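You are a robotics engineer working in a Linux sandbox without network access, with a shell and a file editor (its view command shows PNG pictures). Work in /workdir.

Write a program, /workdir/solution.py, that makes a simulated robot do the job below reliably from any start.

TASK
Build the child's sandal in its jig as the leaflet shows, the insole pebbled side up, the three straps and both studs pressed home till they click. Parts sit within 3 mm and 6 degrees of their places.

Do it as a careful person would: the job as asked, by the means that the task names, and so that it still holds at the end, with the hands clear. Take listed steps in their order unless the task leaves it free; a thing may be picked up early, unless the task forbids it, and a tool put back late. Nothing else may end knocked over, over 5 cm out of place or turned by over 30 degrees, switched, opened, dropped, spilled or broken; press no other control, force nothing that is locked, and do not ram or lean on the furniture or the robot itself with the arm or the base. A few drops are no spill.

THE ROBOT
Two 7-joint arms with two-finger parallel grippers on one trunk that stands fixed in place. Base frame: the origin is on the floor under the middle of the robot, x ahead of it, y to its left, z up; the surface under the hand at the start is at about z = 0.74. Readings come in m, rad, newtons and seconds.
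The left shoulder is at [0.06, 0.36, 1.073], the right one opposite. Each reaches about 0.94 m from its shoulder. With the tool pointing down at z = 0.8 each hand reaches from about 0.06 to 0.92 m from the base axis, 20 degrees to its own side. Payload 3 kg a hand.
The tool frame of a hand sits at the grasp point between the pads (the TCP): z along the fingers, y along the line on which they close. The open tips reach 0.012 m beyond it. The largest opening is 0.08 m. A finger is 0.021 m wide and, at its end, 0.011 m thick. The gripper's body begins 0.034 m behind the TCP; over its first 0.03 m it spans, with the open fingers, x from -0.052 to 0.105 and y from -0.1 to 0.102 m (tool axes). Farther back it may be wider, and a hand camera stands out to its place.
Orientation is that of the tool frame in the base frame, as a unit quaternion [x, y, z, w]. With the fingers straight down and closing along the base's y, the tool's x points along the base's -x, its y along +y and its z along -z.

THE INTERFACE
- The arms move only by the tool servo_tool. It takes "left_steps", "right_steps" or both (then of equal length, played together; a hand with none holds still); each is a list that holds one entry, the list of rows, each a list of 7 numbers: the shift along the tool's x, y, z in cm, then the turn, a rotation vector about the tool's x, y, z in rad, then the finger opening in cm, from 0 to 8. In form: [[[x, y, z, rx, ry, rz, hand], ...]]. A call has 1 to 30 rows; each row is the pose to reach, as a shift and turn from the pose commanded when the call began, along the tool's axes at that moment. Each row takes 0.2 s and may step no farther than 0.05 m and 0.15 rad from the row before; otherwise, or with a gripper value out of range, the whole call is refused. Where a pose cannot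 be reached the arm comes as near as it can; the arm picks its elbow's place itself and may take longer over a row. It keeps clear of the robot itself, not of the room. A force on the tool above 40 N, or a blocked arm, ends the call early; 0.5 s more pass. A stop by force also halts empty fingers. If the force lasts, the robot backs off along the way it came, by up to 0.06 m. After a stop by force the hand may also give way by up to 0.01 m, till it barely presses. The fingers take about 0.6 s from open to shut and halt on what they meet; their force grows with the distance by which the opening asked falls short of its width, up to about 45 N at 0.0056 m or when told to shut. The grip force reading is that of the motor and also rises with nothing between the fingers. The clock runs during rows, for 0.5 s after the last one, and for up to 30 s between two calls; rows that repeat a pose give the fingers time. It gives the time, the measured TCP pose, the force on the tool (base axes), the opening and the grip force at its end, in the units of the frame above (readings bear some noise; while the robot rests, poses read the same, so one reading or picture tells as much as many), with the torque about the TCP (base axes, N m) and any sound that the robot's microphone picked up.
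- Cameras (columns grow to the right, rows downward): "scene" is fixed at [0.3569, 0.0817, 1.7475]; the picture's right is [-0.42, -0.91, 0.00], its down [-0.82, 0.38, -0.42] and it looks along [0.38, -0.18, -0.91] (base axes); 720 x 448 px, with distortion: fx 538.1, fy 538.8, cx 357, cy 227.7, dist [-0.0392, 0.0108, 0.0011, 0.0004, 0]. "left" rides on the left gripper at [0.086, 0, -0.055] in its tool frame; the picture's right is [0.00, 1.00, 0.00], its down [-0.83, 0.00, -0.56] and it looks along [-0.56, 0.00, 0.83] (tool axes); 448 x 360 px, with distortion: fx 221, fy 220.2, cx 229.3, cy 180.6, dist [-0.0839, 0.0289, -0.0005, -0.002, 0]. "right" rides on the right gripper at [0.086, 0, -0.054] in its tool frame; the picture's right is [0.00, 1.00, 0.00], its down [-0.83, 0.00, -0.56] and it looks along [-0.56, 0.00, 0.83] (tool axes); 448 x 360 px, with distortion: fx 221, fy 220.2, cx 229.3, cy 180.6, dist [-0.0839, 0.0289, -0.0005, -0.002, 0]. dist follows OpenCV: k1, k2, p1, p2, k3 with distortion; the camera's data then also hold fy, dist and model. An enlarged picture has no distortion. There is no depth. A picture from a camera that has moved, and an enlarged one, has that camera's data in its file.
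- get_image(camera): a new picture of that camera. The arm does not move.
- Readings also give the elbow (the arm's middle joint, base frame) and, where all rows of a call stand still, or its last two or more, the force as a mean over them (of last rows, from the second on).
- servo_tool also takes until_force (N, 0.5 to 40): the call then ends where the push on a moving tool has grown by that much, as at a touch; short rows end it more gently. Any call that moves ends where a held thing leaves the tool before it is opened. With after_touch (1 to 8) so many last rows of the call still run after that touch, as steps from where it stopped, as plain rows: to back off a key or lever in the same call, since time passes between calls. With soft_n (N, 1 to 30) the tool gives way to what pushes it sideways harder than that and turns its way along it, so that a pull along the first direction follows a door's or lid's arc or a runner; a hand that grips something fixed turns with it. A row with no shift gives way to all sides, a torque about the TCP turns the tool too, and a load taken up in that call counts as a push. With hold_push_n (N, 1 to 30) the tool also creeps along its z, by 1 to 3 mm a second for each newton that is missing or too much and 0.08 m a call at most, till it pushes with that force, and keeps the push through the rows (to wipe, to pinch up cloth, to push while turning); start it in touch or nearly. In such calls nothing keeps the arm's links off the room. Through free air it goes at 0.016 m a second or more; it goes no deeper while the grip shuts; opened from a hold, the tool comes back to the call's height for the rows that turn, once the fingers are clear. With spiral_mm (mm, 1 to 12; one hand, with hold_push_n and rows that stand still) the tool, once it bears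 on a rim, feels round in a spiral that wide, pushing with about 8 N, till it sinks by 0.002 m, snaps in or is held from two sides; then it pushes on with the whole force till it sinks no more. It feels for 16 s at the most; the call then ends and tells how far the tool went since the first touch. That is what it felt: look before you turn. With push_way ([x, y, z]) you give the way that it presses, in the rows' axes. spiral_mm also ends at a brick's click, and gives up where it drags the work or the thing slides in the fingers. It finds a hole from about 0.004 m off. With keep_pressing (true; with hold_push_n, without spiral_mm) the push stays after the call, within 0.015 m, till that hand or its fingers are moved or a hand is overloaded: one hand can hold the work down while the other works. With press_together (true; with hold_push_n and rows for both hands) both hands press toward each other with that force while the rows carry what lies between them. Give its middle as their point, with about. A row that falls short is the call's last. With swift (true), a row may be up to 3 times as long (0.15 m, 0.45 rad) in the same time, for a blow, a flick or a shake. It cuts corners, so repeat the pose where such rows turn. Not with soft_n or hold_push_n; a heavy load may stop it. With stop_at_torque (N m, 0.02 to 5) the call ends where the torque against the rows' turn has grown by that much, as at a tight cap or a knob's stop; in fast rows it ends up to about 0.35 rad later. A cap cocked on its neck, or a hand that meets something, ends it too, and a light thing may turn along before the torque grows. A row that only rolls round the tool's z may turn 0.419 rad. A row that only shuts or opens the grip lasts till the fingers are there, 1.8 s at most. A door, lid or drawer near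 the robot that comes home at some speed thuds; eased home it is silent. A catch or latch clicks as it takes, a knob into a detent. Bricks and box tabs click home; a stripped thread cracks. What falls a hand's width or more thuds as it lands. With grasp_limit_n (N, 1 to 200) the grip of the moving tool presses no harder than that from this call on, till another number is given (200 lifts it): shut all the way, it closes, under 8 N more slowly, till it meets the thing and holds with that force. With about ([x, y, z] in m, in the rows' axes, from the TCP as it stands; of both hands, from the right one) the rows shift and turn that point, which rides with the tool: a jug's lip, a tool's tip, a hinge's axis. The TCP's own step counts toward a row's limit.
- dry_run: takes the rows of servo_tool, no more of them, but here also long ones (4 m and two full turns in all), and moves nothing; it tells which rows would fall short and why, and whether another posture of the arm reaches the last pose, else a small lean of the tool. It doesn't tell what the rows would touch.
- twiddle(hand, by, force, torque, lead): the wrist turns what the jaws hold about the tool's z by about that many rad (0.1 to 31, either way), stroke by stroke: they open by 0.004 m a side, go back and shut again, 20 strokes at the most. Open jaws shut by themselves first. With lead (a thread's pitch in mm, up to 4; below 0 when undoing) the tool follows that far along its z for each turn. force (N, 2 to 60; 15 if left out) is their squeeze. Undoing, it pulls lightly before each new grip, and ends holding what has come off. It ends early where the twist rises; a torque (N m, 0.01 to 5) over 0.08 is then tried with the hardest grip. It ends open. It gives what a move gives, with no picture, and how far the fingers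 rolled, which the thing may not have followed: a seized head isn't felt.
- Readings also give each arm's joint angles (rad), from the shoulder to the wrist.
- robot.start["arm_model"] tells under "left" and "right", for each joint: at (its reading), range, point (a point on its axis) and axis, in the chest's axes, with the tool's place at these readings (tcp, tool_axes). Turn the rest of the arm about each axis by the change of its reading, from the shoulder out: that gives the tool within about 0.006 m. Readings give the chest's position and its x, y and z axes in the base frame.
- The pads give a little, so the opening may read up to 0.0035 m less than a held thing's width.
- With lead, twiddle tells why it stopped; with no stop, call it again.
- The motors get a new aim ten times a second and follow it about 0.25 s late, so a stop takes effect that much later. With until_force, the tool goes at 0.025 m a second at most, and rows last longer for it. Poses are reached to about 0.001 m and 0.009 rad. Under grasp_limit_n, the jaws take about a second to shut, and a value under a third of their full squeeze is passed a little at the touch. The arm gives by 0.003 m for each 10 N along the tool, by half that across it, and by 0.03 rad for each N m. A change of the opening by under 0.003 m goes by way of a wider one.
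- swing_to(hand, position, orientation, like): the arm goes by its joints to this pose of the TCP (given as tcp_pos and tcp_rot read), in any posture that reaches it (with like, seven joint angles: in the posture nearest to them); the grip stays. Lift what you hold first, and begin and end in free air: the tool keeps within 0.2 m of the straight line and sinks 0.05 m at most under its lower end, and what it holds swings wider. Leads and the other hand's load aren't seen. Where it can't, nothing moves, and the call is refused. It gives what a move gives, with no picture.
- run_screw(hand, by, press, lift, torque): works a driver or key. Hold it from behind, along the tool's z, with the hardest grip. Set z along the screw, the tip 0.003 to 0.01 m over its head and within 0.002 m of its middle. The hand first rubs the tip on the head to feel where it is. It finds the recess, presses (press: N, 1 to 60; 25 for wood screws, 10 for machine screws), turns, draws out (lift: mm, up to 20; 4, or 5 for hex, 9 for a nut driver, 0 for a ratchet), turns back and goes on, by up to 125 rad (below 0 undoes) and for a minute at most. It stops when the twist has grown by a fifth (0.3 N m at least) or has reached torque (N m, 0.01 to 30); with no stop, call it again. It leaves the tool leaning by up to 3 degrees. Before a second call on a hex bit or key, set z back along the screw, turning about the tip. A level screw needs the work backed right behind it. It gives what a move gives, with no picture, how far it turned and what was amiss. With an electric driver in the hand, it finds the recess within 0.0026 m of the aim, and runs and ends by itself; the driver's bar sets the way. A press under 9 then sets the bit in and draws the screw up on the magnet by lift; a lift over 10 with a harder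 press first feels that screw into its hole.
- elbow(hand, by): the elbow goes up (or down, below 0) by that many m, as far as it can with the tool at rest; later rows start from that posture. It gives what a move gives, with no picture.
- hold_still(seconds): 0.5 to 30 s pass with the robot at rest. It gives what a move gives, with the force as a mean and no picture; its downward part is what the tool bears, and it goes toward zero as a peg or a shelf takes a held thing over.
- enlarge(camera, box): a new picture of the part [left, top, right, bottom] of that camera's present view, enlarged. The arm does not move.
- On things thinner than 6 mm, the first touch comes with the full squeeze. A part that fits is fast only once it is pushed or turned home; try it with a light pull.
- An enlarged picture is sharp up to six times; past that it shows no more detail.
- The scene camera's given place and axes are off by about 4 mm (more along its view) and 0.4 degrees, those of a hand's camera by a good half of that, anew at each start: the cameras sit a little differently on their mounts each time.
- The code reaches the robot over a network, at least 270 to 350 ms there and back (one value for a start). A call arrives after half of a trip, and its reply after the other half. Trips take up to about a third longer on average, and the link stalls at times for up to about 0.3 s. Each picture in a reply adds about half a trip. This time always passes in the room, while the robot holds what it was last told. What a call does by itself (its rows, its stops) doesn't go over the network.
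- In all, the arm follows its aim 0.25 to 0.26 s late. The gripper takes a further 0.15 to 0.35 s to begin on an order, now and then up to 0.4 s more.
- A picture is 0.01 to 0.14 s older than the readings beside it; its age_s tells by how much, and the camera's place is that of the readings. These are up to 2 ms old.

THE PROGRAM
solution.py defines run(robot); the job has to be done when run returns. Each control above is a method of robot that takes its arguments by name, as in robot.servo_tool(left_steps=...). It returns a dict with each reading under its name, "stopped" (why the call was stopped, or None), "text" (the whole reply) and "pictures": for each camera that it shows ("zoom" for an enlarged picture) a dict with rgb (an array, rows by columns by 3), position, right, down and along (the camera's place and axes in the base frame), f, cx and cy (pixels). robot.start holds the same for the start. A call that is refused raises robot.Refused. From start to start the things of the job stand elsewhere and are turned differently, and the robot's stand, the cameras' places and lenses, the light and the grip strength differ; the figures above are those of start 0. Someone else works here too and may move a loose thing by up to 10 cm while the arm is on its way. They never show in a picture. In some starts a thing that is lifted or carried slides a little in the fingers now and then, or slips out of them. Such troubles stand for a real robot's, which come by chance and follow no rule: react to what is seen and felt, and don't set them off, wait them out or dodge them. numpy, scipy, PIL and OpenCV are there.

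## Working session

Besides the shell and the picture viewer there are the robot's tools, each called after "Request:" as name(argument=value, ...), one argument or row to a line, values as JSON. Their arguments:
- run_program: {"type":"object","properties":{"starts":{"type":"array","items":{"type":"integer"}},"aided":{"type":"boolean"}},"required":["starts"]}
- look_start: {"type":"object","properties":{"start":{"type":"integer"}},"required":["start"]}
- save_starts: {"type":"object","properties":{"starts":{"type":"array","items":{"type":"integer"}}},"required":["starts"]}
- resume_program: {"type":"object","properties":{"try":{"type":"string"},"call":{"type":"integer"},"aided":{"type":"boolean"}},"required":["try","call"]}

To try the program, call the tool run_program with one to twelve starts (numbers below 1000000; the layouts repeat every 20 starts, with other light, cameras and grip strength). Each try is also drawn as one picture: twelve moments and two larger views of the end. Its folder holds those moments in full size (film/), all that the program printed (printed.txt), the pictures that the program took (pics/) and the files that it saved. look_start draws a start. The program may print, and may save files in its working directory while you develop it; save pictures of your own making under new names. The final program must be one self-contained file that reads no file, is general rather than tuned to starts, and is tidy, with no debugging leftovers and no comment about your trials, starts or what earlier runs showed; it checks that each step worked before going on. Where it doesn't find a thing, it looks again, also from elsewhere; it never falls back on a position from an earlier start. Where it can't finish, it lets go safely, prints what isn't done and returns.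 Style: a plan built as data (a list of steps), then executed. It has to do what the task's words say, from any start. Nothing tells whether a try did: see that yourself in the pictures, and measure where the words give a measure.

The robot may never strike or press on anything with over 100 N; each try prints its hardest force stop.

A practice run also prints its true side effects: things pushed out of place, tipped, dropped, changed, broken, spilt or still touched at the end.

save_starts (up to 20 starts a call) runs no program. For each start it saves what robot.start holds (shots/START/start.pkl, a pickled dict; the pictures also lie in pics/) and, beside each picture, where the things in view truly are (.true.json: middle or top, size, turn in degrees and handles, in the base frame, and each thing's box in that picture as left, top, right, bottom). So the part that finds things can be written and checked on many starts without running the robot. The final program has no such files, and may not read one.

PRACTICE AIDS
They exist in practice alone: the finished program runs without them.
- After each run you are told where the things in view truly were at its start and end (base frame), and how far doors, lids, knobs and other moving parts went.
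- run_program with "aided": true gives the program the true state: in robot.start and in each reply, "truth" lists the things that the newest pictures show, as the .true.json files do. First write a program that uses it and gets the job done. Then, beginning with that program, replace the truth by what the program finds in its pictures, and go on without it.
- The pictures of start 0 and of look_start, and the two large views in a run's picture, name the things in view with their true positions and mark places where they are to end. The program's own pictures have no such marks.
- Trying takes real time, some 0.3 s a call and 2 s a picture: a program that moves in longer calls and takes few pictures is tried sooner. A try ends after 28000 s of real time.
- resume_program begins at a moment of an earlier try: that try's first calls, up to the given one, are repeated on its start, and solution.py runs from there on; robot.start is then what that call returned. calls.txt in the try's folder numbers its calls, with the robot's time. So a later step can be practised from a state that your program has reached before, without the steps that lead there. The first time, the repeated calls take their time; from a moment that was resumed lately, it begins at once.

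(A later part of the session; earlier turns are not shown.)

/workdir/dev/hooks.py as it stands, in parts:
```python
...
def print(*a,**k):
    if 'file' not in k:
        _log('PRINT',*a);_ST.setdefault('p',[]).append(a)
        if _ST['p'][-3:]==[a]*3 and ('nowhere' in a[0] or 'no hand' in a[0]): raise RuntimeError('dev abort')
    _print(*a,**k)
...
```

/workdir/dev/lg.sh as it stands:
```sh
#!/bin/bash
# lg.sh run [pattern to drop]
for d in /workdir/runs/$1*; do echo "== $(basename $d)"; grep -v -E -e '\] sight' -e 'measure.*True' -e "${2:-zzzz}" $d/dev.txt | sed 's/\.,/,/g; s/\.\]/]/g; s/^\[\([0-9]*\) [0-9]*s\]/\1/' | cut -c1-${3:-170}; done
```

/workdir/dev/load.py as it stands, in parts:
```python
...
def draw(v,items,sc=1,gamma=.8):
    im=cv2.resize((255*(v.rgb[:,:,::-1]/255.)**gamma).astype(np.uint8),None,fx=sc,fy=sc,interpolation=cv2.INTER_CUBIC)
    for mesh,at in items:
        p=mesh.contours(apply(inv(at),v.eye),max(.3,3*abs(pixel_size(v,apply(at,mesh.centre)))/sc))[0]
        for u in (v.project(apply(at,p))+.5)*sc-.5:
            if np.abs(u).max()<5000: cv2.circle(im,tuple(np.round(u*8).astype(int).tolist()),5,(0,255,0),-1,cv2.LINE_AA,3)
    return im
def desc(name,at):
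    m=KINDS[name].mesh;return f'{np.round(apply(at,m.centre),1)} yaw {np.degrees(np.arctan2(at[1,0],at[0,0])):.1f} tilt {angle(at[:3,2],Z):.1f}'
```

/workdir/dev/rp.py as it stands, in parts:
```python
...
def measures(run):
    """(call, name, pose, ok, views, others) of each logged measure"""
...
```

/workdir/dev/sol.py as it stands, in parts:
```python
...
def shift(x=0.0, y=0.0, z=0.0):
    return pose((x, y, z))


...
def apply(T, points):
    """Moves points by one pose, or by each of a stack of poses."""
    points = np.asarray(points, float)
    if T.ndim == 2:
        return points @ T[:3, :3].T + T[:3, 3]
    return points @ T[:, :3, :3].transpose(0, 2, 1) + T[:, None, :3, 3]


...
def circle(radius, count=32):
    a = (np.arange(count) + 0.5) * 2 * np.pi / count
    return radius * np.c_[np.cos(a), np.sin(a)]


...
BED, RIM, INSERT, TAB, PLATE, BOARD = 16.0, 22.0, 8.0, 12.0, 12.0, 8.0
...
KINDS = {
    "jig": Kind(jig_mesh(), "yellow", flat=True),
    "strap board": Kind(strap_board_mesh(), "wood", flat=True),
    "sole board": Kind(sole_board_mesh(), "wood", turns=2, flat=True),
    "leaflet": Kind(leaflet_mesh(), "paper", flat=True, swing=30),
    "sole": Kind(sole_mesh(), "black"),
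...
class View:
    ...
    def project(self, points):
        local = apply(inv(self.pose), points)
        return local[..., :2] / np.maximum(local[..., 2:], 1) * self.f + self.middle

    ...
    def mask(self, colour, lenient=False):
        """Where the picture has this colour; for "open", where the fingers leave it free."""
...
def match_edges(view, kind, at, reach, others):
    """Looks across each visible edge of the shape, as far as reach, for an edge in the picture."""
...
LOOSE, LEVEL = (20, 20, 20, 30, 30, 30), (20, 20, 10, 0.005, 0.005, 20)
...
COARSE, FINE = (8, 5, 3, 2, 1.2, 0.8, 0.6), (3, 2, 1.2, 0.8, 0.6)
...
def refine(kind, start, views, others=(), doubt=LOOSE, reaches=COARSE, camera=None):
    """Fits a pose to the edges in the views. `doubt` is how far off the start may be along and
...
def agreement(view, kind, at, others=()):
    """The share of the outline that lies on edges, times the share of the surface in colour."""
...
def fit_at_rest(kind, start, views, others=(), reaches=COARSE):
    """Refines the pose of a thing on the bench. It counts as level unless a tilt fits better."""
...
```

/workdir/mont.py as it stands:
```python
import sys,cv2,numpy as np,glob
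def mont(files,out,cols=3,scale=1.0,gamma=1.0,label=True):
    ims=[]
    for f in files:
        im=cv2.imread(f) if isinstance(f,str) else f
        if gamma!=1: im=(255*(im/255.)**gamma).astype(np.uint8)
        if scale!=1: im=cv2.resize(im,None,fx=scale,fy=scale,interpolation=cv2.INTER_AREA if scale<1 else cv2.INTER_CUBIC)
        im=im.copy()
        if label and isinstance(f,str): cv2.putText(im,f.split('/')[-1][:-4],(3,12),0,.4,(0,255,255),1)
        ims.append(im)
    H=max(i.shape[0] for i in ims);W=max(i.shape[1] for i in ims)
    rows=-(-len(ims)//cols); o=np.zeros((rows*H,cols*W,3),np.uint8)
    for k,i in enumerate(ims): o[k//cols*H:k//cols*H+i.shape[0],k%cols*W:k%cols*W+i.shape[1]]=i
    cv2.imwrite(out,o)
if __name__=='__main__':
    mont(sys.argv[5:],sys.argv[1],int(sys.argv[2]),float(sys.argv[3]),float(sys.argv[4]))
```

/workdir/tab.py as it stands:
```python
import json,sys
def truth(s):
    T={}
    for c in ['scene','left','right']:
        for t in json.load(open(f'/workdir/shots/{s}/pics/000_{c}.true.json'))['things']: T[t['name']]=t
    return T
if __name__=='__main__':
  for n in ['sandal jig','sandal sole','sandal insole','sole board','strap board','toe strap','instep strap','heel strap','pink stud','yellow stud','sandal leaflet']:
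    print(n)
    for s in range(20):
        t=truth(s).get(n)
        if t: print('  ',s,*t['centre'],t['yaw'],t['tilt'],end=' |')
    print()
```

Request:
run_program(
  starts=[0,3,4,5,6,11,17,18],
  aided=true,
)

```text
start 0: the program ran to its end; ended at 1010 s after 480 calls; force stops 0; side effects: none; picture: runs/017_start0/film.png
truly, at the start (base frame, m): sandal jig middle [0.765, 0.015, 0.751], turned -90.0 degrees; sandal sole middle [0.703, 0.195, 0.769], turned -76.0 degrees; heel ring middle [0.66, -0.295, 0.76], turned -90.0 degrees; heel core middle [0.65, -0.235, 0.76], turned -90.0 degrees; shank middle [0.74, -0.295, 0.76], turned -90.0 degrees; ball cushion middle [0.817, -0.29, 0.76], turned -90.0 degrees; sandal insole middle [0.761, 0.314, 0.762], turned -85.0 degrees; toe strap middle [0.692, -0.181, 0.774], turned -99.0 degrees; instep strap middle [0.883, -0.276, 0.782], turned 115.0 degrees; heel strap middle [0.637, -0.368, 0.752], turned -105.0 degrees; pink stud middle [0.937, -0.291, 0.746], turned -13.0 degrees; yellow stud middle [0.74, -0.135, 0.754], turned 86.0 degrees; strap board middle [0.765, -0.205, 0.766], turned -90.0 degrees; yellow duster middle [0.751, -0.574, 0.754]; sole board middle [0.766, 0.25, 0.749], turned -85.0 degrees
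truly, at the end (base frame, m): sandal jig middle [0.765, 0.015, 0.751], turned -90.0 degrees; sandal sole middle [0.764, 0.014, 0.763], turned -90.0 degrees; heel ring middle [0.695, 0.015, 0.764], turned -43.0 degrees; heel core middle [0.695, 0.016, 0.764], turned -4.0 degrees; shank middle [0.748, 0.018, 0.764], turned 89.0 degrees; ball cushion middle [0.81, 0.013, 0.764], turned -92.0 degrees; sandal insole middle [0.764, 0.014, 0.772], turned -90.0 degrees; toe strap middle [0.818, 0.014, 0.788], turned -90.0 degrees; instep strap middle [0.778, 0.016, 0.796], turned 90.0 degrees; heel strap middle [0.685, 0.016, 0.791], turned -90.0 degrees; pink stud middle [0.937, -0.291, 0.746], turned -13.0 degrees; yellow stud middle [0.74, -0.135, 0.754], turned 86.0 degrees; sole board middle [0.766, 0.25, 0.749], turned -85.0 degrees; green-banded insole pair middle [0.738, 0.62, 0.749], turned 178.0 degrees; sample label middle [0.933, 0.605, 0.815], turned -90.0 degrees; orange-banded insole pair middle [0.832, 0.62, 0.749], turned -178.0 degrees
pink stud: the pink stud is nowhere in sight; looking again.
pink stud: the pink stud is nowhere in sight; looking again.

start 3: the program ran to its end; ended at 745 s after 367 calls; force stops 0; side effects: none; picture: runs/017_start3/film.png
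truly, at the start (base frame, m): sandal jig middle [0.615, 0.015, 0.751], turned -90.0 degrees; sandal sole middle [0.605, 0.184, 0.769], turned -88.0 degrees; heel ring middle [0.51, -0.295, 0.76], turned -90.0 degrees; heel core middle [0.5, -0.235, 0.76], turned -90.0 degrees; shank middle [0.59, -0.295, 0.76], turned -90.0 degrees; ball cushion middle [0.667, -0.29, 0.76], turned -90.0 degrees; sandal insole middle [0.601, 0.309, 0.762], turned -88.0 degrees; toe strap middle [0.614, -0.375, 0.766], turned 148.0 degrees; instep strap middle [0.908, -0.324, 0.774], turned 149.0 degrees; heel strap middle [0.601, -0.186, 0.76], turned -11.0 degrees; pink stud middle [0.695, -0.383, 0.746], turned 144.0 degrees; yellow stud middle [0.498, -0.394, 0.746], turned -137.0 degrees; sole board middle [0.603, 0.244, 0.749], turned -88.0 degrees; strap board middle [0.615, -0.205, 0.766], turned -90.0 degrees
truly, at the end (base frame, m): sandal jig middle [0.615, 0.015, 0.751], turned -90.0 degrees; sandal sole middle [0.615, 0.015, 0.763], turned -90.0 degrees; sandal insole middle [0.615, 0.015, 0.772], turned -90.0 degrees; toe strap middle [0.614, -0.375, 0.766], turned 148.0 degrees; instep strap middle [0.908, -0.324, 0.774], turned 149.0 degrees; heel strap middle [0.601, -0.186, 0.76], turned -11.0 degrees; pink stud middle [0.695, -0.383, 0.746], turned 144.0 degrees; yellow stud middle [0.498, -0.394, 0.746], turned -137.0 degrees; yellow duster middle [0.6, -0.574, 0.754]; green-banded insole pair middle [0.588, 0.62, 0.749], turned 178.0 degrees; orange-banded insole pair middle [0.682, 0.619, 0.749], turned -178.0 degrees; sample label middle [0.783, 0.605, 0.815], turned -90.0 degrees
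insole: no hand can take the insole to its place; looking again.
insole: the insole has moved; looking again.
insole: no hand can take the insole to its place; looking again.
Stopped, because the insole would not go in. Not done: insole, toe strap, instep strap, heel strap, pink stud, yellow stud.

start 4: the program ran to its end; ended at 816 s after 433 calls; force stops 0; side effects: none; picture: runs/017_start4/film.png
truly, at the start (base frame, m): sandal jig middle [0.665, 0.015, 0.751], turned -90.0 degrees; sandal sole middle [0.685, 0.179, 0.769], turned -91.0 degrees; heel ring middle [0.56, -0.295, 0.76], turned -90.0 degrees; heel core middle [0.55, -0.235, 0.76], turned -90.0 degrees; shank middle [0.64, -0.295, 0.76], turned -90.0 degrees; ball cushion middle [0.717, -0.29, 0.76], turned -90.0 degrees; sandal insole middle [0.688, 0.304, 0.762], turned -91.0 degrees; toe strap middle [0.922, -0.291, 0.766], turned 156.0 degrees; instep strap middle [0.689, -0.221, 0.782], turned 28.0 degrees; heel strap middle [0.581, -0.132, 0.778], turned -46.0 degrees; pink stud middle [0.521, -0.38, 0.746], turned 104.0 degrees; yellow stud middle [0.648, -0.349, 0.746], turned 119.0 degrees; strap board middle [0.665, -0.205, 0.766], turned -90.0 degrees; sole board middle [0.686, 0.239, 0.749], turned -91.0 degrees
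truly, at the end (base frame, m): sandal jig middle [0.665, 0.015, 0.751], turned -90.0 degrees; sandal sole middle [0.664, 0.014, 0.763], turned -90.0 degrees; sandal insole middle [0.664, 0.015, 0.772], turned -90.0 degrees; toe strap middle [0.718, 0.013, 0.788], turned -90.0 degrees; instep strap middle [0.678, 0.016, 0.796], turned 89.0 degrees; heel strap middle [0.585, 0.016, 0.791], turned -91.0 degrees; pink stud middle [0.718, 0.013, 0.814], turned -119.0 degrees; yellow stud middle [0.678, 0.016, 0.83], turned 34.0 degrees; yellow-banded insole pair middle [0.544, 0.62, 0.749], turned -177.0 degrees; yellow duster middle [0.651, -0.574, 0.754]; green-banded insole pair middle [0.638, 0.62, 0.749], turned 178.0 degrees; orange-banded insole pair middle [0.732, 0.62, 0.749], turned -178.0 degrees; sample box right inner wall middle [0.639, 0.803, 0.741], turned to 0.0 degrees (shut 90.0, open 0.0)
truly, parts that move: sample box right inner wall turns from 90 (shut) to 0 (open) degrees: 0 at the start, 0 to 0 on the way, 0 at the end
The sandal is built.

start 5: the program ran to its end; ended at 855 s after 461 calls; force stops 0; side effects: none; picture: runs/017_start5/film.png
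truly, at the start (base frame, m): sandal jig middle [0.615, 0.115, 0.751], turned -90.0 degrees; sandal sole middle [0.615, 0.274, 0.769], turned -90.0 degrees; heel ring middle [0.51, -0.195, 0.76], turned -90.0 degrees; heel core middle [0.5, -0.135, 0.76], turned -90.0 degrees; shank middle [0.59, -0.195, 0.76], turned -90.0 degrees; ball cushion middle [0.667, -0.19, 0.76], turned -90.0 degrees; sandal insole middle [0.615, 0.4, 0.762], turned -90.0 degrees; toe strap middle [0.861, -0.178, 0.766], turned 167.0 degrees; instep strap middle [0.85, -0.234, 0.774], turned 6.0 degrees; heel strap middle [0.583, -0.254, 0.755], turned -147.0 degrees; pink stud middle [0.629, -0.049, 0.754], turned 88.0 degrees; yellow stud middle [0.782, 0.032, 0.746], turned -168.0 degrees; strap board middle [0.615, -0.105, 0.766], turned -90.0 degrees; sole board middle [0.615, 0.335, 0.749], turned -90.0 degrees; yellow duster middle [0.601, -0.474, 0.754]; sandal leaflet middle [0.938, 0.126, 0.873], turned -92.0 degrees
truly, at the end (base frame, m): sandal jig middle [0.615, 0.115, 0.751], turned -90.0 degrees; sandal sole middle [0.614, 0.115, 0.763], turned -90.0 degrees; ball cushion middle [0.66, 0.116, 0.764], turned -89.0 degrees; sandal insole middle [0.615, 0.116, 0.772], turned -90.0 degrees; toe strap middle [0.668, 0.115, 0.788], turned -90.0 degrees; instep strap middle [0.628, 0.118, 0.796], turned 90.0 degrees; heel strap middle [0.535, 0.116, 0.791], turned -90.0 degrees; pink stud middle [0.668, 0.115, 0.814], turned 50.0 degrees; yellow stud middle [0.628, 0.118, 0.83], turned 53.0 degrees; yellow-banded insole pair middle [0.494, 0.72, 0.749], turned -177.0 degrees; yellow duster middle [0.601, -0.474, 0.754]; green-banded insole pair middle [0.588, 0.72, 0.749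], turned 178.0 degrees; sole board middle [0.615, 0.336, 0.749], turned -90.0 degrees; orange-banded insole pair middle [0.682, 0.72, 0.749], turned -178.0 degrees
The sandal is built.

start 6: the program ran to its end; ended at 1088 s after 547 calls; force stops 0; side effects: none; picture: runs/017_start6/film.png
truly, at the start (base frame, m): sandal jig middle [0.615, 0.015, 0.751], turned -90.0 degrees; sandal sole middle [0.599, 0.177, 0.769], turned -87.0 degrees; heel ring middle [0.505, -0.305, 0.76], turned -88.0 degrees; heel core middle [0.493, -0.246, 0.76], turned -88.0 degrees; shank middle [0.585, -0.302, 0.76], turned -88.0 degrees; ball cushion middle [0.662, -0.294, 0.76], turned -88.0 degrees; sandal insole middle [0.594, 0.302, 0.762], turned -87.0 degrees; toe strap middle [0.708, -0.125, 0.774], turned 16.0 degrees; instep strap middle [0.647, -0.217, 0.782], turned 173.0 degrees; heel strap middle [0.678, -0.411, 0.752], turned 3.0 degrees; pink stud middle [0.804, -0.313, 0.746], turned -16.0 degrees; yellow stud middle [0.569, -0.166, 0.754], turned -121.0 degrees; strap board middle [0.607, -0.211, 0.766], turned -88.0 degrees; yellow duster middle [0.601, -0.574, 0.754]; sole board middle [0.597, 0.238, 0.749], turned -87.0 degrees; green buffing cloth middle [0.765, -0.582, 0.762]
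truly, at the end (base frame, m): sandal jig middle [0.615, 0.015, 0.751], turned -90.0 degrees; sandal sole middle [0.615, 0.014, 0.763], turned -90.0 degrees; heel core middle [0.546, 0.015, 0.764], turned -92.0 degrees; shank middle [0.599, 0.019, 0.764], turned -90.0 degrees; ball cushion middle [0.662, 0.014, 0.764], turned -90.0 degrees; sandal insole middle [0.616, 0.014, 0.772], turned -89.0 degrees; toe strap middle [0.669, 0.014, 0.788], turned 90.0 degrees; instep strap middle [0.629, 0.016, 0.796], turned 90.0 degrees; heel strap middle [0.536, 0.015, 0.791], turned -90.0 degrees; pink stud middle [0.669, 0.014, 0.814], turned -10.0 degrees; yellow stud middle [0.569, -0.166, 0.754], turned -121.0 degrees; yellow-banded insole pair middle [0.494, 0.62, 0.749], turned -177.0 degrees; yellow duster middle [0.601, -0.574, 0.754]; green-banded insole pair middle [0.588, 0.62, 0.749], turned 178.0 degrees; orange-banded insole pair middle [0.682, 0.62, 0.749], turned -178.0 degrees; sample label middle [0.783, 0.605, 0.815], turned -90.0 degrees
cushion: the right hand was stopped (stopped in row 2 (right hand): the held thing left the tool; the commanded pose is now the measured one); looking again.
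ring: the ring has slid too far in the fingers; looking again.
insole: the left hand was stopped (stopped in row 3 (left hand): the held thing left the tool; the commanded pose is now the measured one); looking again.
yellow stud: the fingers met something by the yellow stud; looking again.
yellow stud: the fingers met something by the yellow stud; looking again.
yellow stud: the fingers met something by the yellow stud; looking again.
yellow stud: the fingers met something by the yellow stud; looking again.
yellow stud: the fingers met something by the yellow stud; looking again.
yellow stud: the fingers met something by the yellow stud; looking again.
yellow stud: the fingers met something by the yellow stud; looking again.
yellow stud: the fingers met something by the yellow stud; looking again.
yellow stud: the fingers met something by the yellow stud; looking again.
Stopped, because the yellow stud would not go in. Not done: yellow stud.

start 11: the program ran to its end; ended at 1250 s after 631 calls; force stops 0; side effects: none; picture: runs/017_start11/film.png
truly, at the start (base frame, m): sandal jig middle [0.715, 0.065, 0.751], turned -90.0 degrees; sandal sole middle [0.686, 0.224, 0.769], turned 90.0 degrees; heel ring middle [0.61, -0.245, 0.76], turned -90.0 degrees; heel core middle [0.6, -0.185, 0.76], turned -90.0 degrees; shank middle [0.69, -0.245, 0.76], turned -90.0 degrees; ball cushion middle [0.767, -0.24, 0.76], turned -90.0 degrees; sandal insole middle [0.732, 0.35, 0.762], turned -93.0 degrees; toe strap middle [0.86, -0.339, 0.766], turned -31.0 degrees; instep strap middle [0.71, -0.141, 0.782], turned -68.0 degrees; heel strap middle [0.637, -0.065, 0.763], turned 146.0 degrees; pink stud middle [0.804, -0.05, 0.754], turned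 136.0 degrees; yellow stud middle [0.725, -0.31, 0.746], turned 111.0 degrees; strap board middle [0.715, -0.155, 0.766], turned -90.0 degrees; sole board middle [0.729, 0.285, 0.749], turned -93.0 degrees; yellow duster middle [0.701, -0.524, 0.754]; green buffing cloth middle [0.865, -0.532, 0.762]
truly, at the end (base frame, m): sandal jig middle [0.715, 0.065, 0.751], turned -90.0 degrees; sandal sole middle [0.714, 0.064, 0.763], turned -90.0 degrees; ball cushion middle [0.761, 0.064, 0.764], turned -90.0 degrees; sandal insole middle [0.714, 0.064, 0.772], turned -90.0 degrees; toe strap middle [0.768, 0.064, 0.788], turned 90.0 degrees; instep strap middle [0.728, 0.067, 0.796], turned -90.0 degrees; heel strap middle [0.634, -0.064, 0.763], turned 145.0 degrees; pink stud middle [0.804, -0.05, 0.754], turned 136.0 degrees; yellow stud middle [0.725, -0.31, 0.746], turned 111.0 degrees; yellow-banded insole pair middle [0.594, 0.67, 0.749], turned -177.0 degrees; yellow duster middle [0.701, -0.524, 0.754]; green-banded insole pair middle [0.688, 0.67, 0.749], turned 178.0 degrees
toe strap: the toe strap has slid too far in the fingers; looking again.
heel strap: the fingers met something by the heel strap; looking again.
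heel strap: the fingers met something by the heel strap; looking again.
heel strap: the fingers met something by the heel strap; looking again.
heel strap: the fingers met something by the heel strap; looking again.
heel strap: the fingers met something by the heel strap; looking again.
heel strap: the fingers met something by the heel strap; looking again.
heel strap: the fingers met something by the heel strap; looking again.
heel strap: the fingers met something by the heel strap; looking again.
heel strap: the fingers met something by the heel strap; looking again.
Stopped, because the heel strap would not go in. Not done: heel strap, pink stud, yellow stud.

start 17: the program ran to its end; ended at 956 s after 486 calls; force stops 0; side effects: none; picture: runs/017_start17/film.png
truly, at the start (base frame, m): sandal jig middle [0.715, 0.015, 0.751], turned -90.0 degrees; sandal sole middle [0.739, 0.177, 0.769], turned -86.0 degrees; heel ring middle [0.604, -0.295, 0.76], turned -89.0 degrees; heel core middle [0.593, -0.235, 0.76], turned -89.0 degrees; shank middle [0.684, -0.293, 0.76], turned -89.0 degrees; ball cushion middle [0.761, -0.286, 0.76], turned -89.0 degrees; sandal insole middle [0.73, 0.302, 0.762], turned -86.0 degrees; toe strap middle [0.93, -0.244, 0.766], turned 29.0 degrees; instep strap middle [0.73, -0.093, 0.782], turned 11.0 degrees; heel strap middle [0.627, -0.154, 0.779], turned -89.0 degrees; pink stud middle [0.778, -0.137, 0.754], turned -77.0 degrees; yellow stud middle [0.88, -0.339, 0.746], turned 2.0 degrees; strap board middle [0.707, -0.203, 0.766], turned -89.0 degrees; sole board middle [0.735, 0.238, 0.749], turned -86.0 degrees
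truly, at the end (base frame, m): sandal jig middle [0.715, 0.015, 0.751], turned -90.0 degrees; sandal sole middle [0.714, 0.014, 0.763], turned -90.0 degrees; ball cushion middle [0.76, 0.014, 0.764], turned -90.0 degrees; sandal insole middle [0.714, 0.015, 0.772], turned -90.0 degrees; toe strap middle [0.768, 0.014, 0.788], turned 90.0 degrees; instep strap middle [0.728, 0.017, 0.796], turned 90.0 degrees; heel strap middle [0.635, 0.016, 0.791], turned -90.0 degrees; pink stud middle [0.768, 0.014, 0.814], turned -65.0 degrees; yellow stud middle [0.728, 0.017, 0.83], turned -179.0 degrees; yellow-banded insole pair middle [0.594, 0.62, 0.749], turned -177.0 degrees; green-banded insole pair middle [0.688, 0.62, 0.749], turned 178.0 degrees; yellow duster middle [0.701, -0.574, 0.754]
core: the fingers met something by the core; looking again.
yellow stud: the fingers did not close on the yellow stud; looking again.
The sandal is built.

start 18: the program ran to its end; ended at 848 s after 459 calls; force stops 0; side effects: none; picture: runs/017_start18/film.png
truly, at the start (base frame, m): sandal jig middle [0.765, -0.035, 0.751], turned -90.0 degrees; sandal sole middle [0.75, 0.117, 0.769], turned -90.0 degrees; heel ring middle [0.658, -0.34, 0.76], turned -93.0 degrees; heel core middle [0.651, -0.279, 0.76], turned -93.0 degrees; shank middle [0.738, -0.344, 0.76], turned -93.0 degrees; ball cushion middle [0.815, -0.342, 0.76], turned -93.0 degrees; sandal insole middle [0.751, 0.242, 0.762], turned -90.0 degrees; toe strap middle [0.865, -0.194, 0.774], turned -98.0 degrees; instep strap middle [0.78, -0.241, 0.782], turned 160.0 degrees; heel strap middle [0.768, -0.154, 0.763], turned 92.0 degrees; pink stud middle [0.85, -0.42, 0.746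], turned -114.0 degrees; yellow stud middle [0.748, -0.391, 0.746], turned 143.0 degrees; sole board middle [0.75, 0.178, 0.749], turned -90.0 degrees; strap board middle [0.767, -0.255, 0.766], turned -93.0 degrees; yellow duster middle [0.75, -0.624, 0.754]; yellow-banded insole pair middle [0.644, 0.569, 0.749], turned -177.0 degrees
truly, at the end (base frame, m): sandal jig middle [0.765, -0.035, 0.751], turned -90.0 degrees; sandal sole middle [0.764, -0.036, 0.763], turned -90.0 degrees; sandal insole middle [0.764, -0.036, 0.772], turned -90.0 degrees; toe strap middle [0.818, -0.037, 0.788], turned -91.0 degrees; instep strap middle [0.778, -0.034, 0.796], turned 90.0 degrees; heel strap middle [0.685, -0.034, 0.791], turned -90.0 degrees; pink stud middle [0.818, -0.037, 0.814], turned -91.0 degrees; yellow stud middle [0.778, -0.034, 0.83], turned -112.0 degrees; yellow-banded insole pair middle [0.644, 0.569, 0.749], turned -177.0 degrees; green-banded insole pair middle [0.738, 0.57, 0.749], turned 178.0 degrees
The sandal is built.
```

```bash
cd /workdir; grep -h END runs/017*/dev.txt; dev/lg.sh 017_start0 'mouth|push|hold' | tail -42; dev/lg.sh 017_start3 'mouth|push' | sed -n '/DONE core/,$p' | head -50
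```

```text
[480 1009s] END real 975.94 cpu 161.03
[631 1250s] END real 1189.28 cpu 185.47
[486 956s] END real 950.65 cpu 131.34
[459 848s] END real 884.52 cpu 120.76
[367 744s] END real 767.23 cpu 124.84
[433 816s] END real 871.07 cpu 121.20
[461 854s] END real 902.89 cpu 140.74
[547 1088s] END real 1056.21 cpu 163.68
329 offset instep strap [1.4,0.2] [1.4,0,-0.2] base (764.2,14.7,763.0) y-0.3 t0.0
329 DONE instep strap
333 plan heel strap right final w65.8 tilt 35/10 0.18
340 picked heel strap 64.80
345 load shift [-0,-0,-0.1] rot [-0,0,-0] open 64.80
347 load shift [-0,0,-0] rot [-0,0,-0] open 64.80
355 SOUND heard: snap
365 offset heel strap [0.2,0.7] [0.1,0,-0.1] base (763.8,14.0,763.0) y-0.3 t0.0
365 DONE heel strap
365 measure pink stud False (937.1,-291.8,746.5) y-16.9 t0.0 [] 0.25
365 measure pink stud False (937.1,-291.8,746.5) y-16.9 t0.0 [] 0.26
369 measure pink stud False (937.1,-291.3,746.3) y7.5 t0.0 [] 0.34
408 measure pink stud False (251.7,654.8,753.0) y2.7 t45.5 [-1, 0.0] 2.31
408 PRINT pink stud: the pink stud is nowhere in sight; looking again.
412 measure pink stud False (938.4,-294.6,744.0) y-9.7 t0.0 [] 0.29
444 PRINT pink stud: the pink stud is nowhere in sight; looking again.
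448 measure pink stud False (936.9,-292.3,745.4) y19.8 t0.0 [] 0.34
480 PRINT pink stud: the pink stud is nowhere in sight; looking again.
480 in sight")
<run_path>.Trouble: the pink stud is nowhere in sight

During handling of the above exception, another exception occurred:

Traceback (most recent call last):
  File "solution.py", line 1813, in run
    try: _run(_Rec(robot,save))
         ~~~~^^^^^^^^^^^^^^^^^^
  File "solution.py", line 1727, in run
    builder.fit(step)
    ~~~~~~~~~~~^^^^^^
  File "solution.py", line 1778, in new
    t=_tm.process_time();r=old(*a,**k)
                           ~~~^^^^^^^^
  File "solution.py", line 1677, in fit
    print(f"{step.part}: {trouble}; looking again.")
    ~~~~~^^^^^^^^^^^^^^^^^^^^^^^^^^^^^^^^^^^^^^^^^^^
  File "solution.py", line 1808, in print
    if _ST['p'][-3:]==[a]*3 and ('nowhere' in a[0] or 'no hand' in a[0]): raise RuntimeError('dev abort')
                                                                          ^^^^^^^^^^^^^^^^^^^^^^^^^^^^^^^
RuntimeError: dev abort

480 END real 975.94 cpu 161.03
223 DONE core
227 check cushion [0.8167573847472906, 0.9184630629534226] (np.float64(2.285661561257133), np.float64(0.25489064133499084))
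227 check shank [0.8849196833128915, 0.8400211775379902] (np.float64(0.8081960051666826), np.float64(0.0785902412345942))
227 check ring [0.13039569025446787, 0.6282292780790569] (np.float64(0.8696488704891362), np.float64(0.001494377551356425))
227 check core [0.9209996759902028, 0.819326967174523] (np.float64(1.0075517711834854), np.float64(0.0015112205949547152))
231 plan insole left final w50.3 tilt 0/0 0.29
238 picked insole 49.40
242 hold 0.74 0.78 1.49
242 load shift [0.6,0.2,-0.4] rot [-0,0,-0] open 49.40
244 hold 0.78 0.75 2.03
244 load shift [0.3,0,-0.1] rot [-0,0,-0] open 49.40
258 offset insole [4.2,0.2] [-0.5,0.5,-4.1] base (615.3,14.9,763.0) y-0.2 t0.0
258 PRESS insole
262 felt 3.50 at [-0.3,0.2,8.6] [-0.3,-0.8,-0.5]
273 offset insole [2.4,3.1] [-1,0.6,-2.1] base (615.7,14.7,763.0) y-0.1 t0.0
273 PRESS insole
277 felt 3.50 at [0,0.5,6.5] [-0.9,-0.1,0.4]
290 offset insole [3.1,0.2] [-2.6,0.2,-1.7] base (615.7,14.5,763.0) y-0.1 t0.0
290 plan insole left final w50.3 tilt 0/0 0.12
297 picked insole 48.70
301 hold 0.71 0.81 1.15
301 load shift [-0.6,-0.3,-2.5] rot [-1.1,0.3,0.3] open 48.70
303 hold 0.80 0.80 0.36
303 load shift [-0.2,-0,-0.1] rot [0,-0,0] open 48.70
327 offset insole [3.5,0.1] [0.9,3.4,-0.4] base (615.5,14.8,763.0) y-0.2 t0.0
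327 PRESS insole
331 felt 3.50 at [0.7,-0.3,5] [0.3,-0.1,0.9]
341 offset insole [4.1,0.2] [1.4,-3.6,-1.2] base (615.6,14.5,763.0) y-0.1 t0.0
341 PRESS insole
345 felt 3.50 at [-0,-0.3,5.6] [-0.3,-0.3,0.5]
354 offset insole [4.3,5.4] [0.9,-1,-4.1] base (615.5,14.0,763.0) y-0.2 t0.0
354 PRINT insole: no hand can take the insole to its place; looking again.
358 offset insole [3,1.3] [-0.9,0.3,-2.9] base (615.3,14.5,763.0) y-0.2 t0.0
358 plan insole left final w50.3 tilt 0/0 0.12
361 PRINT insole: the insole has moved; looking again.
366 offset insole [3.9,0] [-0.4,0.5,-3.9] base (615.2,14.8,763.0) y-0.2 t0.0
366 PRINT insole: no hand can take the insole to its place; looking again.
366 PRINT Stopped, because the insole would not go in. Not done: insole, toe strap, instep strap, heel strap, pink stud, yellow stud.
367 END real 767.23 cpu 124.84
```

```bash
cd /workdir && cat dev/rp.py dev/v1.py; dev/lg.sh 017_start6 'mouth|push' | sed -n '/DONE pink/,$p' | head -14;  dev/lg.sh 017_start11 'mouth|push' | sed -n '/DONE instep/,$p' | head -12; grep -h 'measure insole' runs/017*/dev.txt | head -60
```

```text
import sys,pickle,cv2,os,glob,numpy as np
sys.path.insert(0,'/workdir');sys.path.insert(0,'/workdir/dev')
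def records(run):
    f=open(glob.glob(f'/workdir/runs/{run}*')[0]+'/rec.pkl','rb');R=[]
    while True:
        try: R.append(pickle.load(f))
        except EOFError: return R
def unpack(r):
    r=dict(r);r['pictures']={k:{**p,'rgb':cv2.imdecode(p['rgb'],1)} for k,p in r['pictures'].items()};return r
class End(BaseException): pass
class Replay:
    class Refused(Exception): pass
    def __init__(s,run,upto=10**9):
        s.R=records(run);s.start=unpack(s.R[0][2]);s.k=0;s.upto=upto
    def __getattr__(s,name):
        def call(**kw):
            s.k+=1
            if s.k>=len(s.R) or s.k>s.upto: raise End('end')
            n,a,r=s.R[s.k]
            if n!=name: raise End(f'diverged at {s.k}: {name} vs {n}')
            if isinstance(r,str): raise s.Refused(r)
            return unpack(r)
        return call
def views(run,errs=None):
    import load as L
    R=records(run);st=unpack(R[0][2]);cams={h:L.Camera(st['pictures'][h],L.toolof(st,h),80) for h in L.HANDS};V={}
    if errs is None:
        import re
        for l in open(glob.glob(f'/workdir/runs/{run}*')[0]+'/dev.txt'):
            if '] jig (' in l: errs=[np.array(eval(x)) for x in re.findall(r'\[[-0-9.,]+\]',l)[-2:]]
    for h,e in zip(L.HANDS,errs or []): cams[h].error=L.nudge(np.eye(4),np.r_[e[:3],np.array(e[3:])/1000],np.zeros(3))
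    for h in L.HANDS:
        cams[h].mounts+=[L.inv(L.toolof(r,h))@L.camera_pose(r['pictures'][h]) for n,a,r in R if not isinstance(r,str) and h in r['pictures'] and h+'_tcp_pos' in r]
    for k,(n,a,r) in enumerate(R[1:],1):
        if isinstance(r,str): continue
        st.update(r)
        if n=='enlarge':
            h=a['camera'];V[k]=L.View(cams[h],unpack(r)['pictures']['zoom'],L.toolof(st,h),1000*st[h+'_opening'])
    try:
        n0,_,pl=pickle.load(open(glob.glob(f'/workdir/runs/{run}*')[0]+'/meas.pkl','rb'))
        n0=int([l for l in open(glob.glob(f'/workdir/runs/{run}*')[0]+'/dev.txt') if '] jig (' in l][0][1:].split()[0])
        for h in L.HANDS: cams[h].balance([v for k,v in V.items() if 6<k<=n0 and v.camera is cams[h]],L.apply(pl['jig'],L.BARE_PLATE))
    except Exception as e: print('no balance',e)
    return V,cams
def measures(run):
    """(call, name, pose, ok, views, others) of each logged measure"""
    import load as L,re
    d=glob.glob(f'/workdir/runs/{run}*')[0];V,c=views(run);M=[]
    f=open(d+'/meas.pkl','rb')
    while True:
        try: M.append(pickle.load(f))
        except EOFError: break
    logs=[m for m in (re.match(r'\[(\d+) \d+s\] measure (.*) (True|False) ',l) for l in open(d+'/dev.txt')) if m]
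    for i,((n0,name,places),m) in enumerate(zip(M,logs)):
        n=int(m[1]);after=M[i+1][2].get(name) if i+1<len(M) else None
        yield n,name,places[name],m[3]=='True',[V[j] for j in V if n0<j<=n],[(L.KINDS[k].mesh,a) for k,a in places.items() if k!=name],places
from load import *
from rp import *
V,c=views(sys.argv[1]);ks=list(map(int,sys.argv[2:]))
mont([draw(V[k],[]) for k in ks],'../pics/m.png',min(4,len(ks)),.9)
447 DONE pink stud
451 plan yellow stud left final w22 tilt 0/0 2.62
457 felt 5 at [0,0.1,5.3] [1.7,0.2,0.6]
457 PRINT yellow stud: the fingers met something by the yellow stud; looking again.
463 plan yellow stud left final w22 tilt 0/0 2.89
468 felt 5 at [-0.6,0.2,3.7] [-0.3,1.2,1.1]
468 PRINT yellow stud: the fingers met something by the yellow stud; looking again.
474 plan yellow stud left final w22 tilt 0/0 3.40
479 felt 5 at [0.6,0.5,3.5] [0.2,-0.1,1.4]
479 PRINT yellow stud: the fingers met something by the yellow stud; looking again.
485 plan yellow stud left final w22 tilt 0/0 2.98
490 felt 5 at [0.3,-0,4.2] [0.7,-0.2,0.5]
490 PRINT yellow stud: the fingers met something by the yellow stud; looking again.
496 plan yellow stud left final w22 tilt 0/0 2.62
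548 DONE instep strap
552 plan heel strap left final w65.8 tilt 42/10 0.16
557 felt 8 at [-1,-2,13.5] [0.8,0.2,0.1]
557 PRINT heel strap: the fingers met something by the heel strap; looking again.
562 plan heel strap left final w65.8 tilt 43/10 0.15
566 felt 8 at [-0.7,-0.8,14.5] [0.2,-0.5,0.4]
566 PRINT heel strap: the fingers met something by the heel strap; looking again.
571 plan heel strap left final w65.8 tilt 42/10 0.15
575 felt 8 at [-0.1,0.3,18.6] [-0.2,0.4,0.6]
575 PRINT heel strap: the fingers met something by the heel strap; looking again.
580 plan heel strap left final w65.8 tilt 42/10 0.16
584 felt 8 at [0.3,-0.3,18.7] [-0.1,-0.5,1.2]
[220 445s] measure insole True (760.0,314.1,761.5) y4.6 t0.2 [0.94, 0.91] 0.88
[246 490s] measure insole True (763.1,13.6,771.2) y0.1 t0.2 [0.92, 0.85] 1.35
[326 655s] measure insole True (732.5,349.4,760.7) y-2.8 t0.6 [0.87, 0.84] 0.96
[376 723s] measure insole True (713.3,66.2,774.0) y0.2 t3.9 [0.86, 0.85] 2.50
[391 755s] measure insole True (714.1,66.0,774.5) y0.5 t3.4 [0.86, 0.86] 2.54
[404 784s] measure insole True (714.1,66.0,774.5) y0.4 t3.7 [0.88, 0.86] 2.35
[431 829s] measure insole True (714.5,65.8,771.0) y1.0 t0.4 [0.89, 0.84] 1.09
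[239 478s] measure insole True (730.9,303.0,761.7) y4.0 t0.4 [0.91, 0.91] 0.95
[272 532s] measure insole True (714.0,14.7,770.5) y0.1 t0.5 [0.83, 0.82] 1.44
[222 423s] measure insole True (750.8,242.3,761.3) y-0.2 t0.2 [0.93, 0.87] 1.08
[248 468s] measure insole True (764.4,-35.8,770.7) y-0.0 t0.6 [0.87, 0.8] 1.51
[231 455s] measure insole True (602.0,309.4,762.0) y1.5 t0.0 [0.87, 0.81] 1.24
[258 501s] measure insole True (615.0,15.5,767.5) y0.0 t0.0 [0.6, 0.59] 7.94
[273 538s] measure insole True (614.8,15.4,769.5) y0.2 t3.1 [0.7, 0.65] 2.95
[290 572s] measure insole True (613.2,14.8,769.9) y0.1 t0.0 [0.7, 0.72] 1.51
[327 630s] measure insole True (616.6,18.3,771.2) y-0.2 t0.0 [0.58, 0.59] 5.24
[341 665s] measure insole True (617.1,11.0,770.4) y0.0 t0.0 [0.73, 0.59] 8.39
[354 704s] measure insole True (616.5,13.1,767.6) y-0.1 t5.4 [0.81, 0.65] 3.55
[358 714s] measure insole True (614.5,14.9,768.8) y-1.5 t0.0 [0.63, 0.57] 6.92
[366 733s] measure insole True (614.9,15.4,767.7) y-0.2 t0.0 [0.59, 0.61] 7.76
[218 404s] measure insole True (687.0,303.4,761.3) y-1.2 t0.1 [0.94, 0.93] 1.20
[244 448s] measure insole True (665.3,14.7,770.9) y0.0 t0.4 [0.89, 0.82] 1.26
[215 403s] measure insole True (615.4,400.4,761.7) y-0.0 t0.3 [0.88, 0.87] 1.14
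[260 466s] measure insole True (614.6,116.0,770.7) y0.5 t0.5 [0.86, 0.79] 1.56
[270 534s] measure insole True (593.7,303.0,761.7) y2.6 t0.5 [0.93, 0.91] 1.18
[298 583s] measure insole True (615.6,15.3,771.1) y-0.1 t0.2 [0.9, 0.84] 1.09
```

```bash
cd /workdir/dev && cat > m1.py <<'E'
from load import *
from rp import *
# m1.py run:call ... : the views of the measure that ended at that call, with the fit and the true-ish pose drawn
ims=[]
for a in sys.argv[1:]:
    run,ks=a.split(':');ks=list(map(int,ks.split(',')))
    M=list(measures(run))
    for i,(n,name,at,ok,vs,others,places) in enumerate(M):
        if n in ks:
            f=fit_at_rest(KINDS[name],at,vs,others);print(n,name,desc(name,at),'->',desc(name,f.pose),f.grades)
            ims+=[draw(v,[(KINDS[name].mesh,f.pose)]) for v in vs]
mont(ims,'../pics/m.png',2 if len(ims)<5 else 3,1.0 if len(ims)<5 else .8)
E
python3 m1.py 017_start3:258 017_start4:244
```

```text
258 insole [614.9  14.9 771.7] yaw -0.2 tilt 0.0 -> [615.   15.5 767.5] yaw -0.0 tilt 0.0 [0.5983023170154187, 0.5934132394045994]
244 insole [665.3  15.2 771.6] yaw 0.1 tilt 0.0 -> [665.3  14.7 770.9] yaw -0.0 tilt 0.4 [0.8959665011162095, 0.8214563725950448]
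```

View /workdir/pics/m.png

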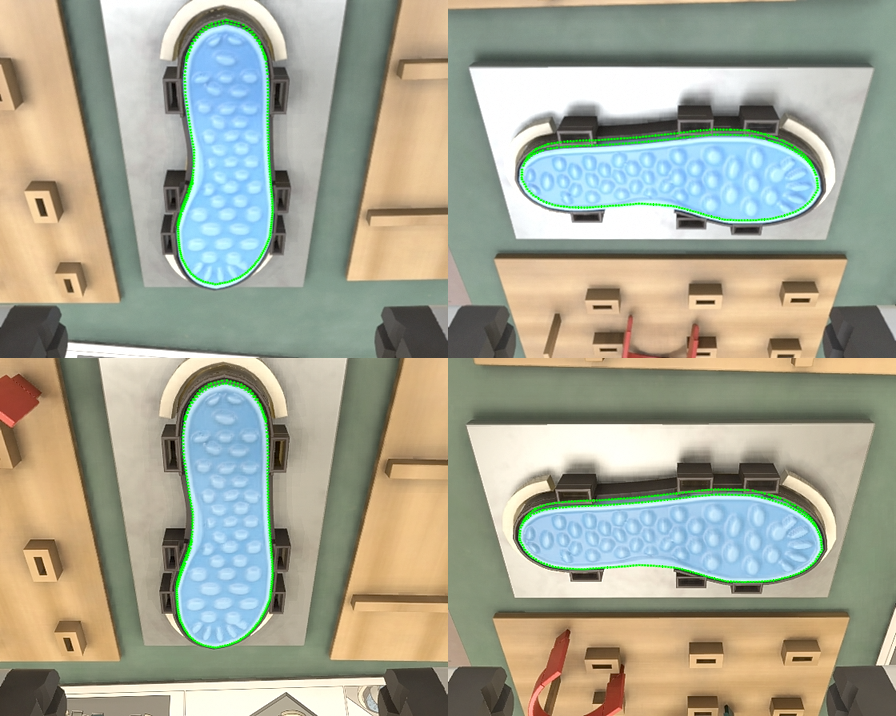

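```bash
cd /workdir/dev && cat > m2.py <<'E'
from load import *
from rp import *
M=list(measures('017_start3'));ims=[]
n,name,at,ok,vs,others,places=[m for m in M if m[0]==258][0]
K=KINDS[name];at=places['sole']@shift(z=BED)
for reach in (COARSE,FINE):
  for d in (LOOSE,LEVEL):
    f=refine(K,at,vs,others,d,reach);print(desc(name,f.pose),f.grades)
print([agreement(v,K,at,others) for v in vs])
v=vs[1];e=match_edges(v,K,at,3,others)
im=cv2.resize(v.rgb[:,:,::-1],None,fx=4,fy=4,interpolation=cv2.INTER_CUBIC);im2=im.copy()
for p,t,f,o in zip(v.project(apply(at,e.points)),e.targets,e.found,e.outline):
    cv2.circle(im2,tuple(np.rint((p+.5)*4).astype(int).tolist()),1,(0,255,0) if o else (0,255,255),-1)
    if f: cv2.circle(im2,tuple(np.rint((t+.5)*4).astype(int).tolist()),1,(0,0,255),-1)
mk=cv2.resize((v.mask('blue')*255).astype(np.uint8),None,fx=4,fy=4);mk=cv2.cvtColor(mk,cv2.COLOR_GRAY2BGR)
cv2.imwrite('../pics/m.png',np.vstack([i[450:900,200:1600] for i in (im,im2,mk)]))
E
python3 m2.py
```

```text
[615.1  15.6 768.8] yaw -0.2 tilt 2.8 [0.6155930960595636, 0.6472131138722882]
[615.3  15.2 767.3] yaw 0.1 tilt 0.0 [0.5573116640867365, 0.5657418920376974]
[613.9  14.8 771.9] yaw -0.6 tilt 4.8 [0.5913755893951017, 0.5242431875332378]
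[613.6  15.2 770. ] yaw -0.1 tilt 0.0 [0.6459225690069816, 0.6500774981526485]
[0.6349310055372627, 0.32941403584010903]
```

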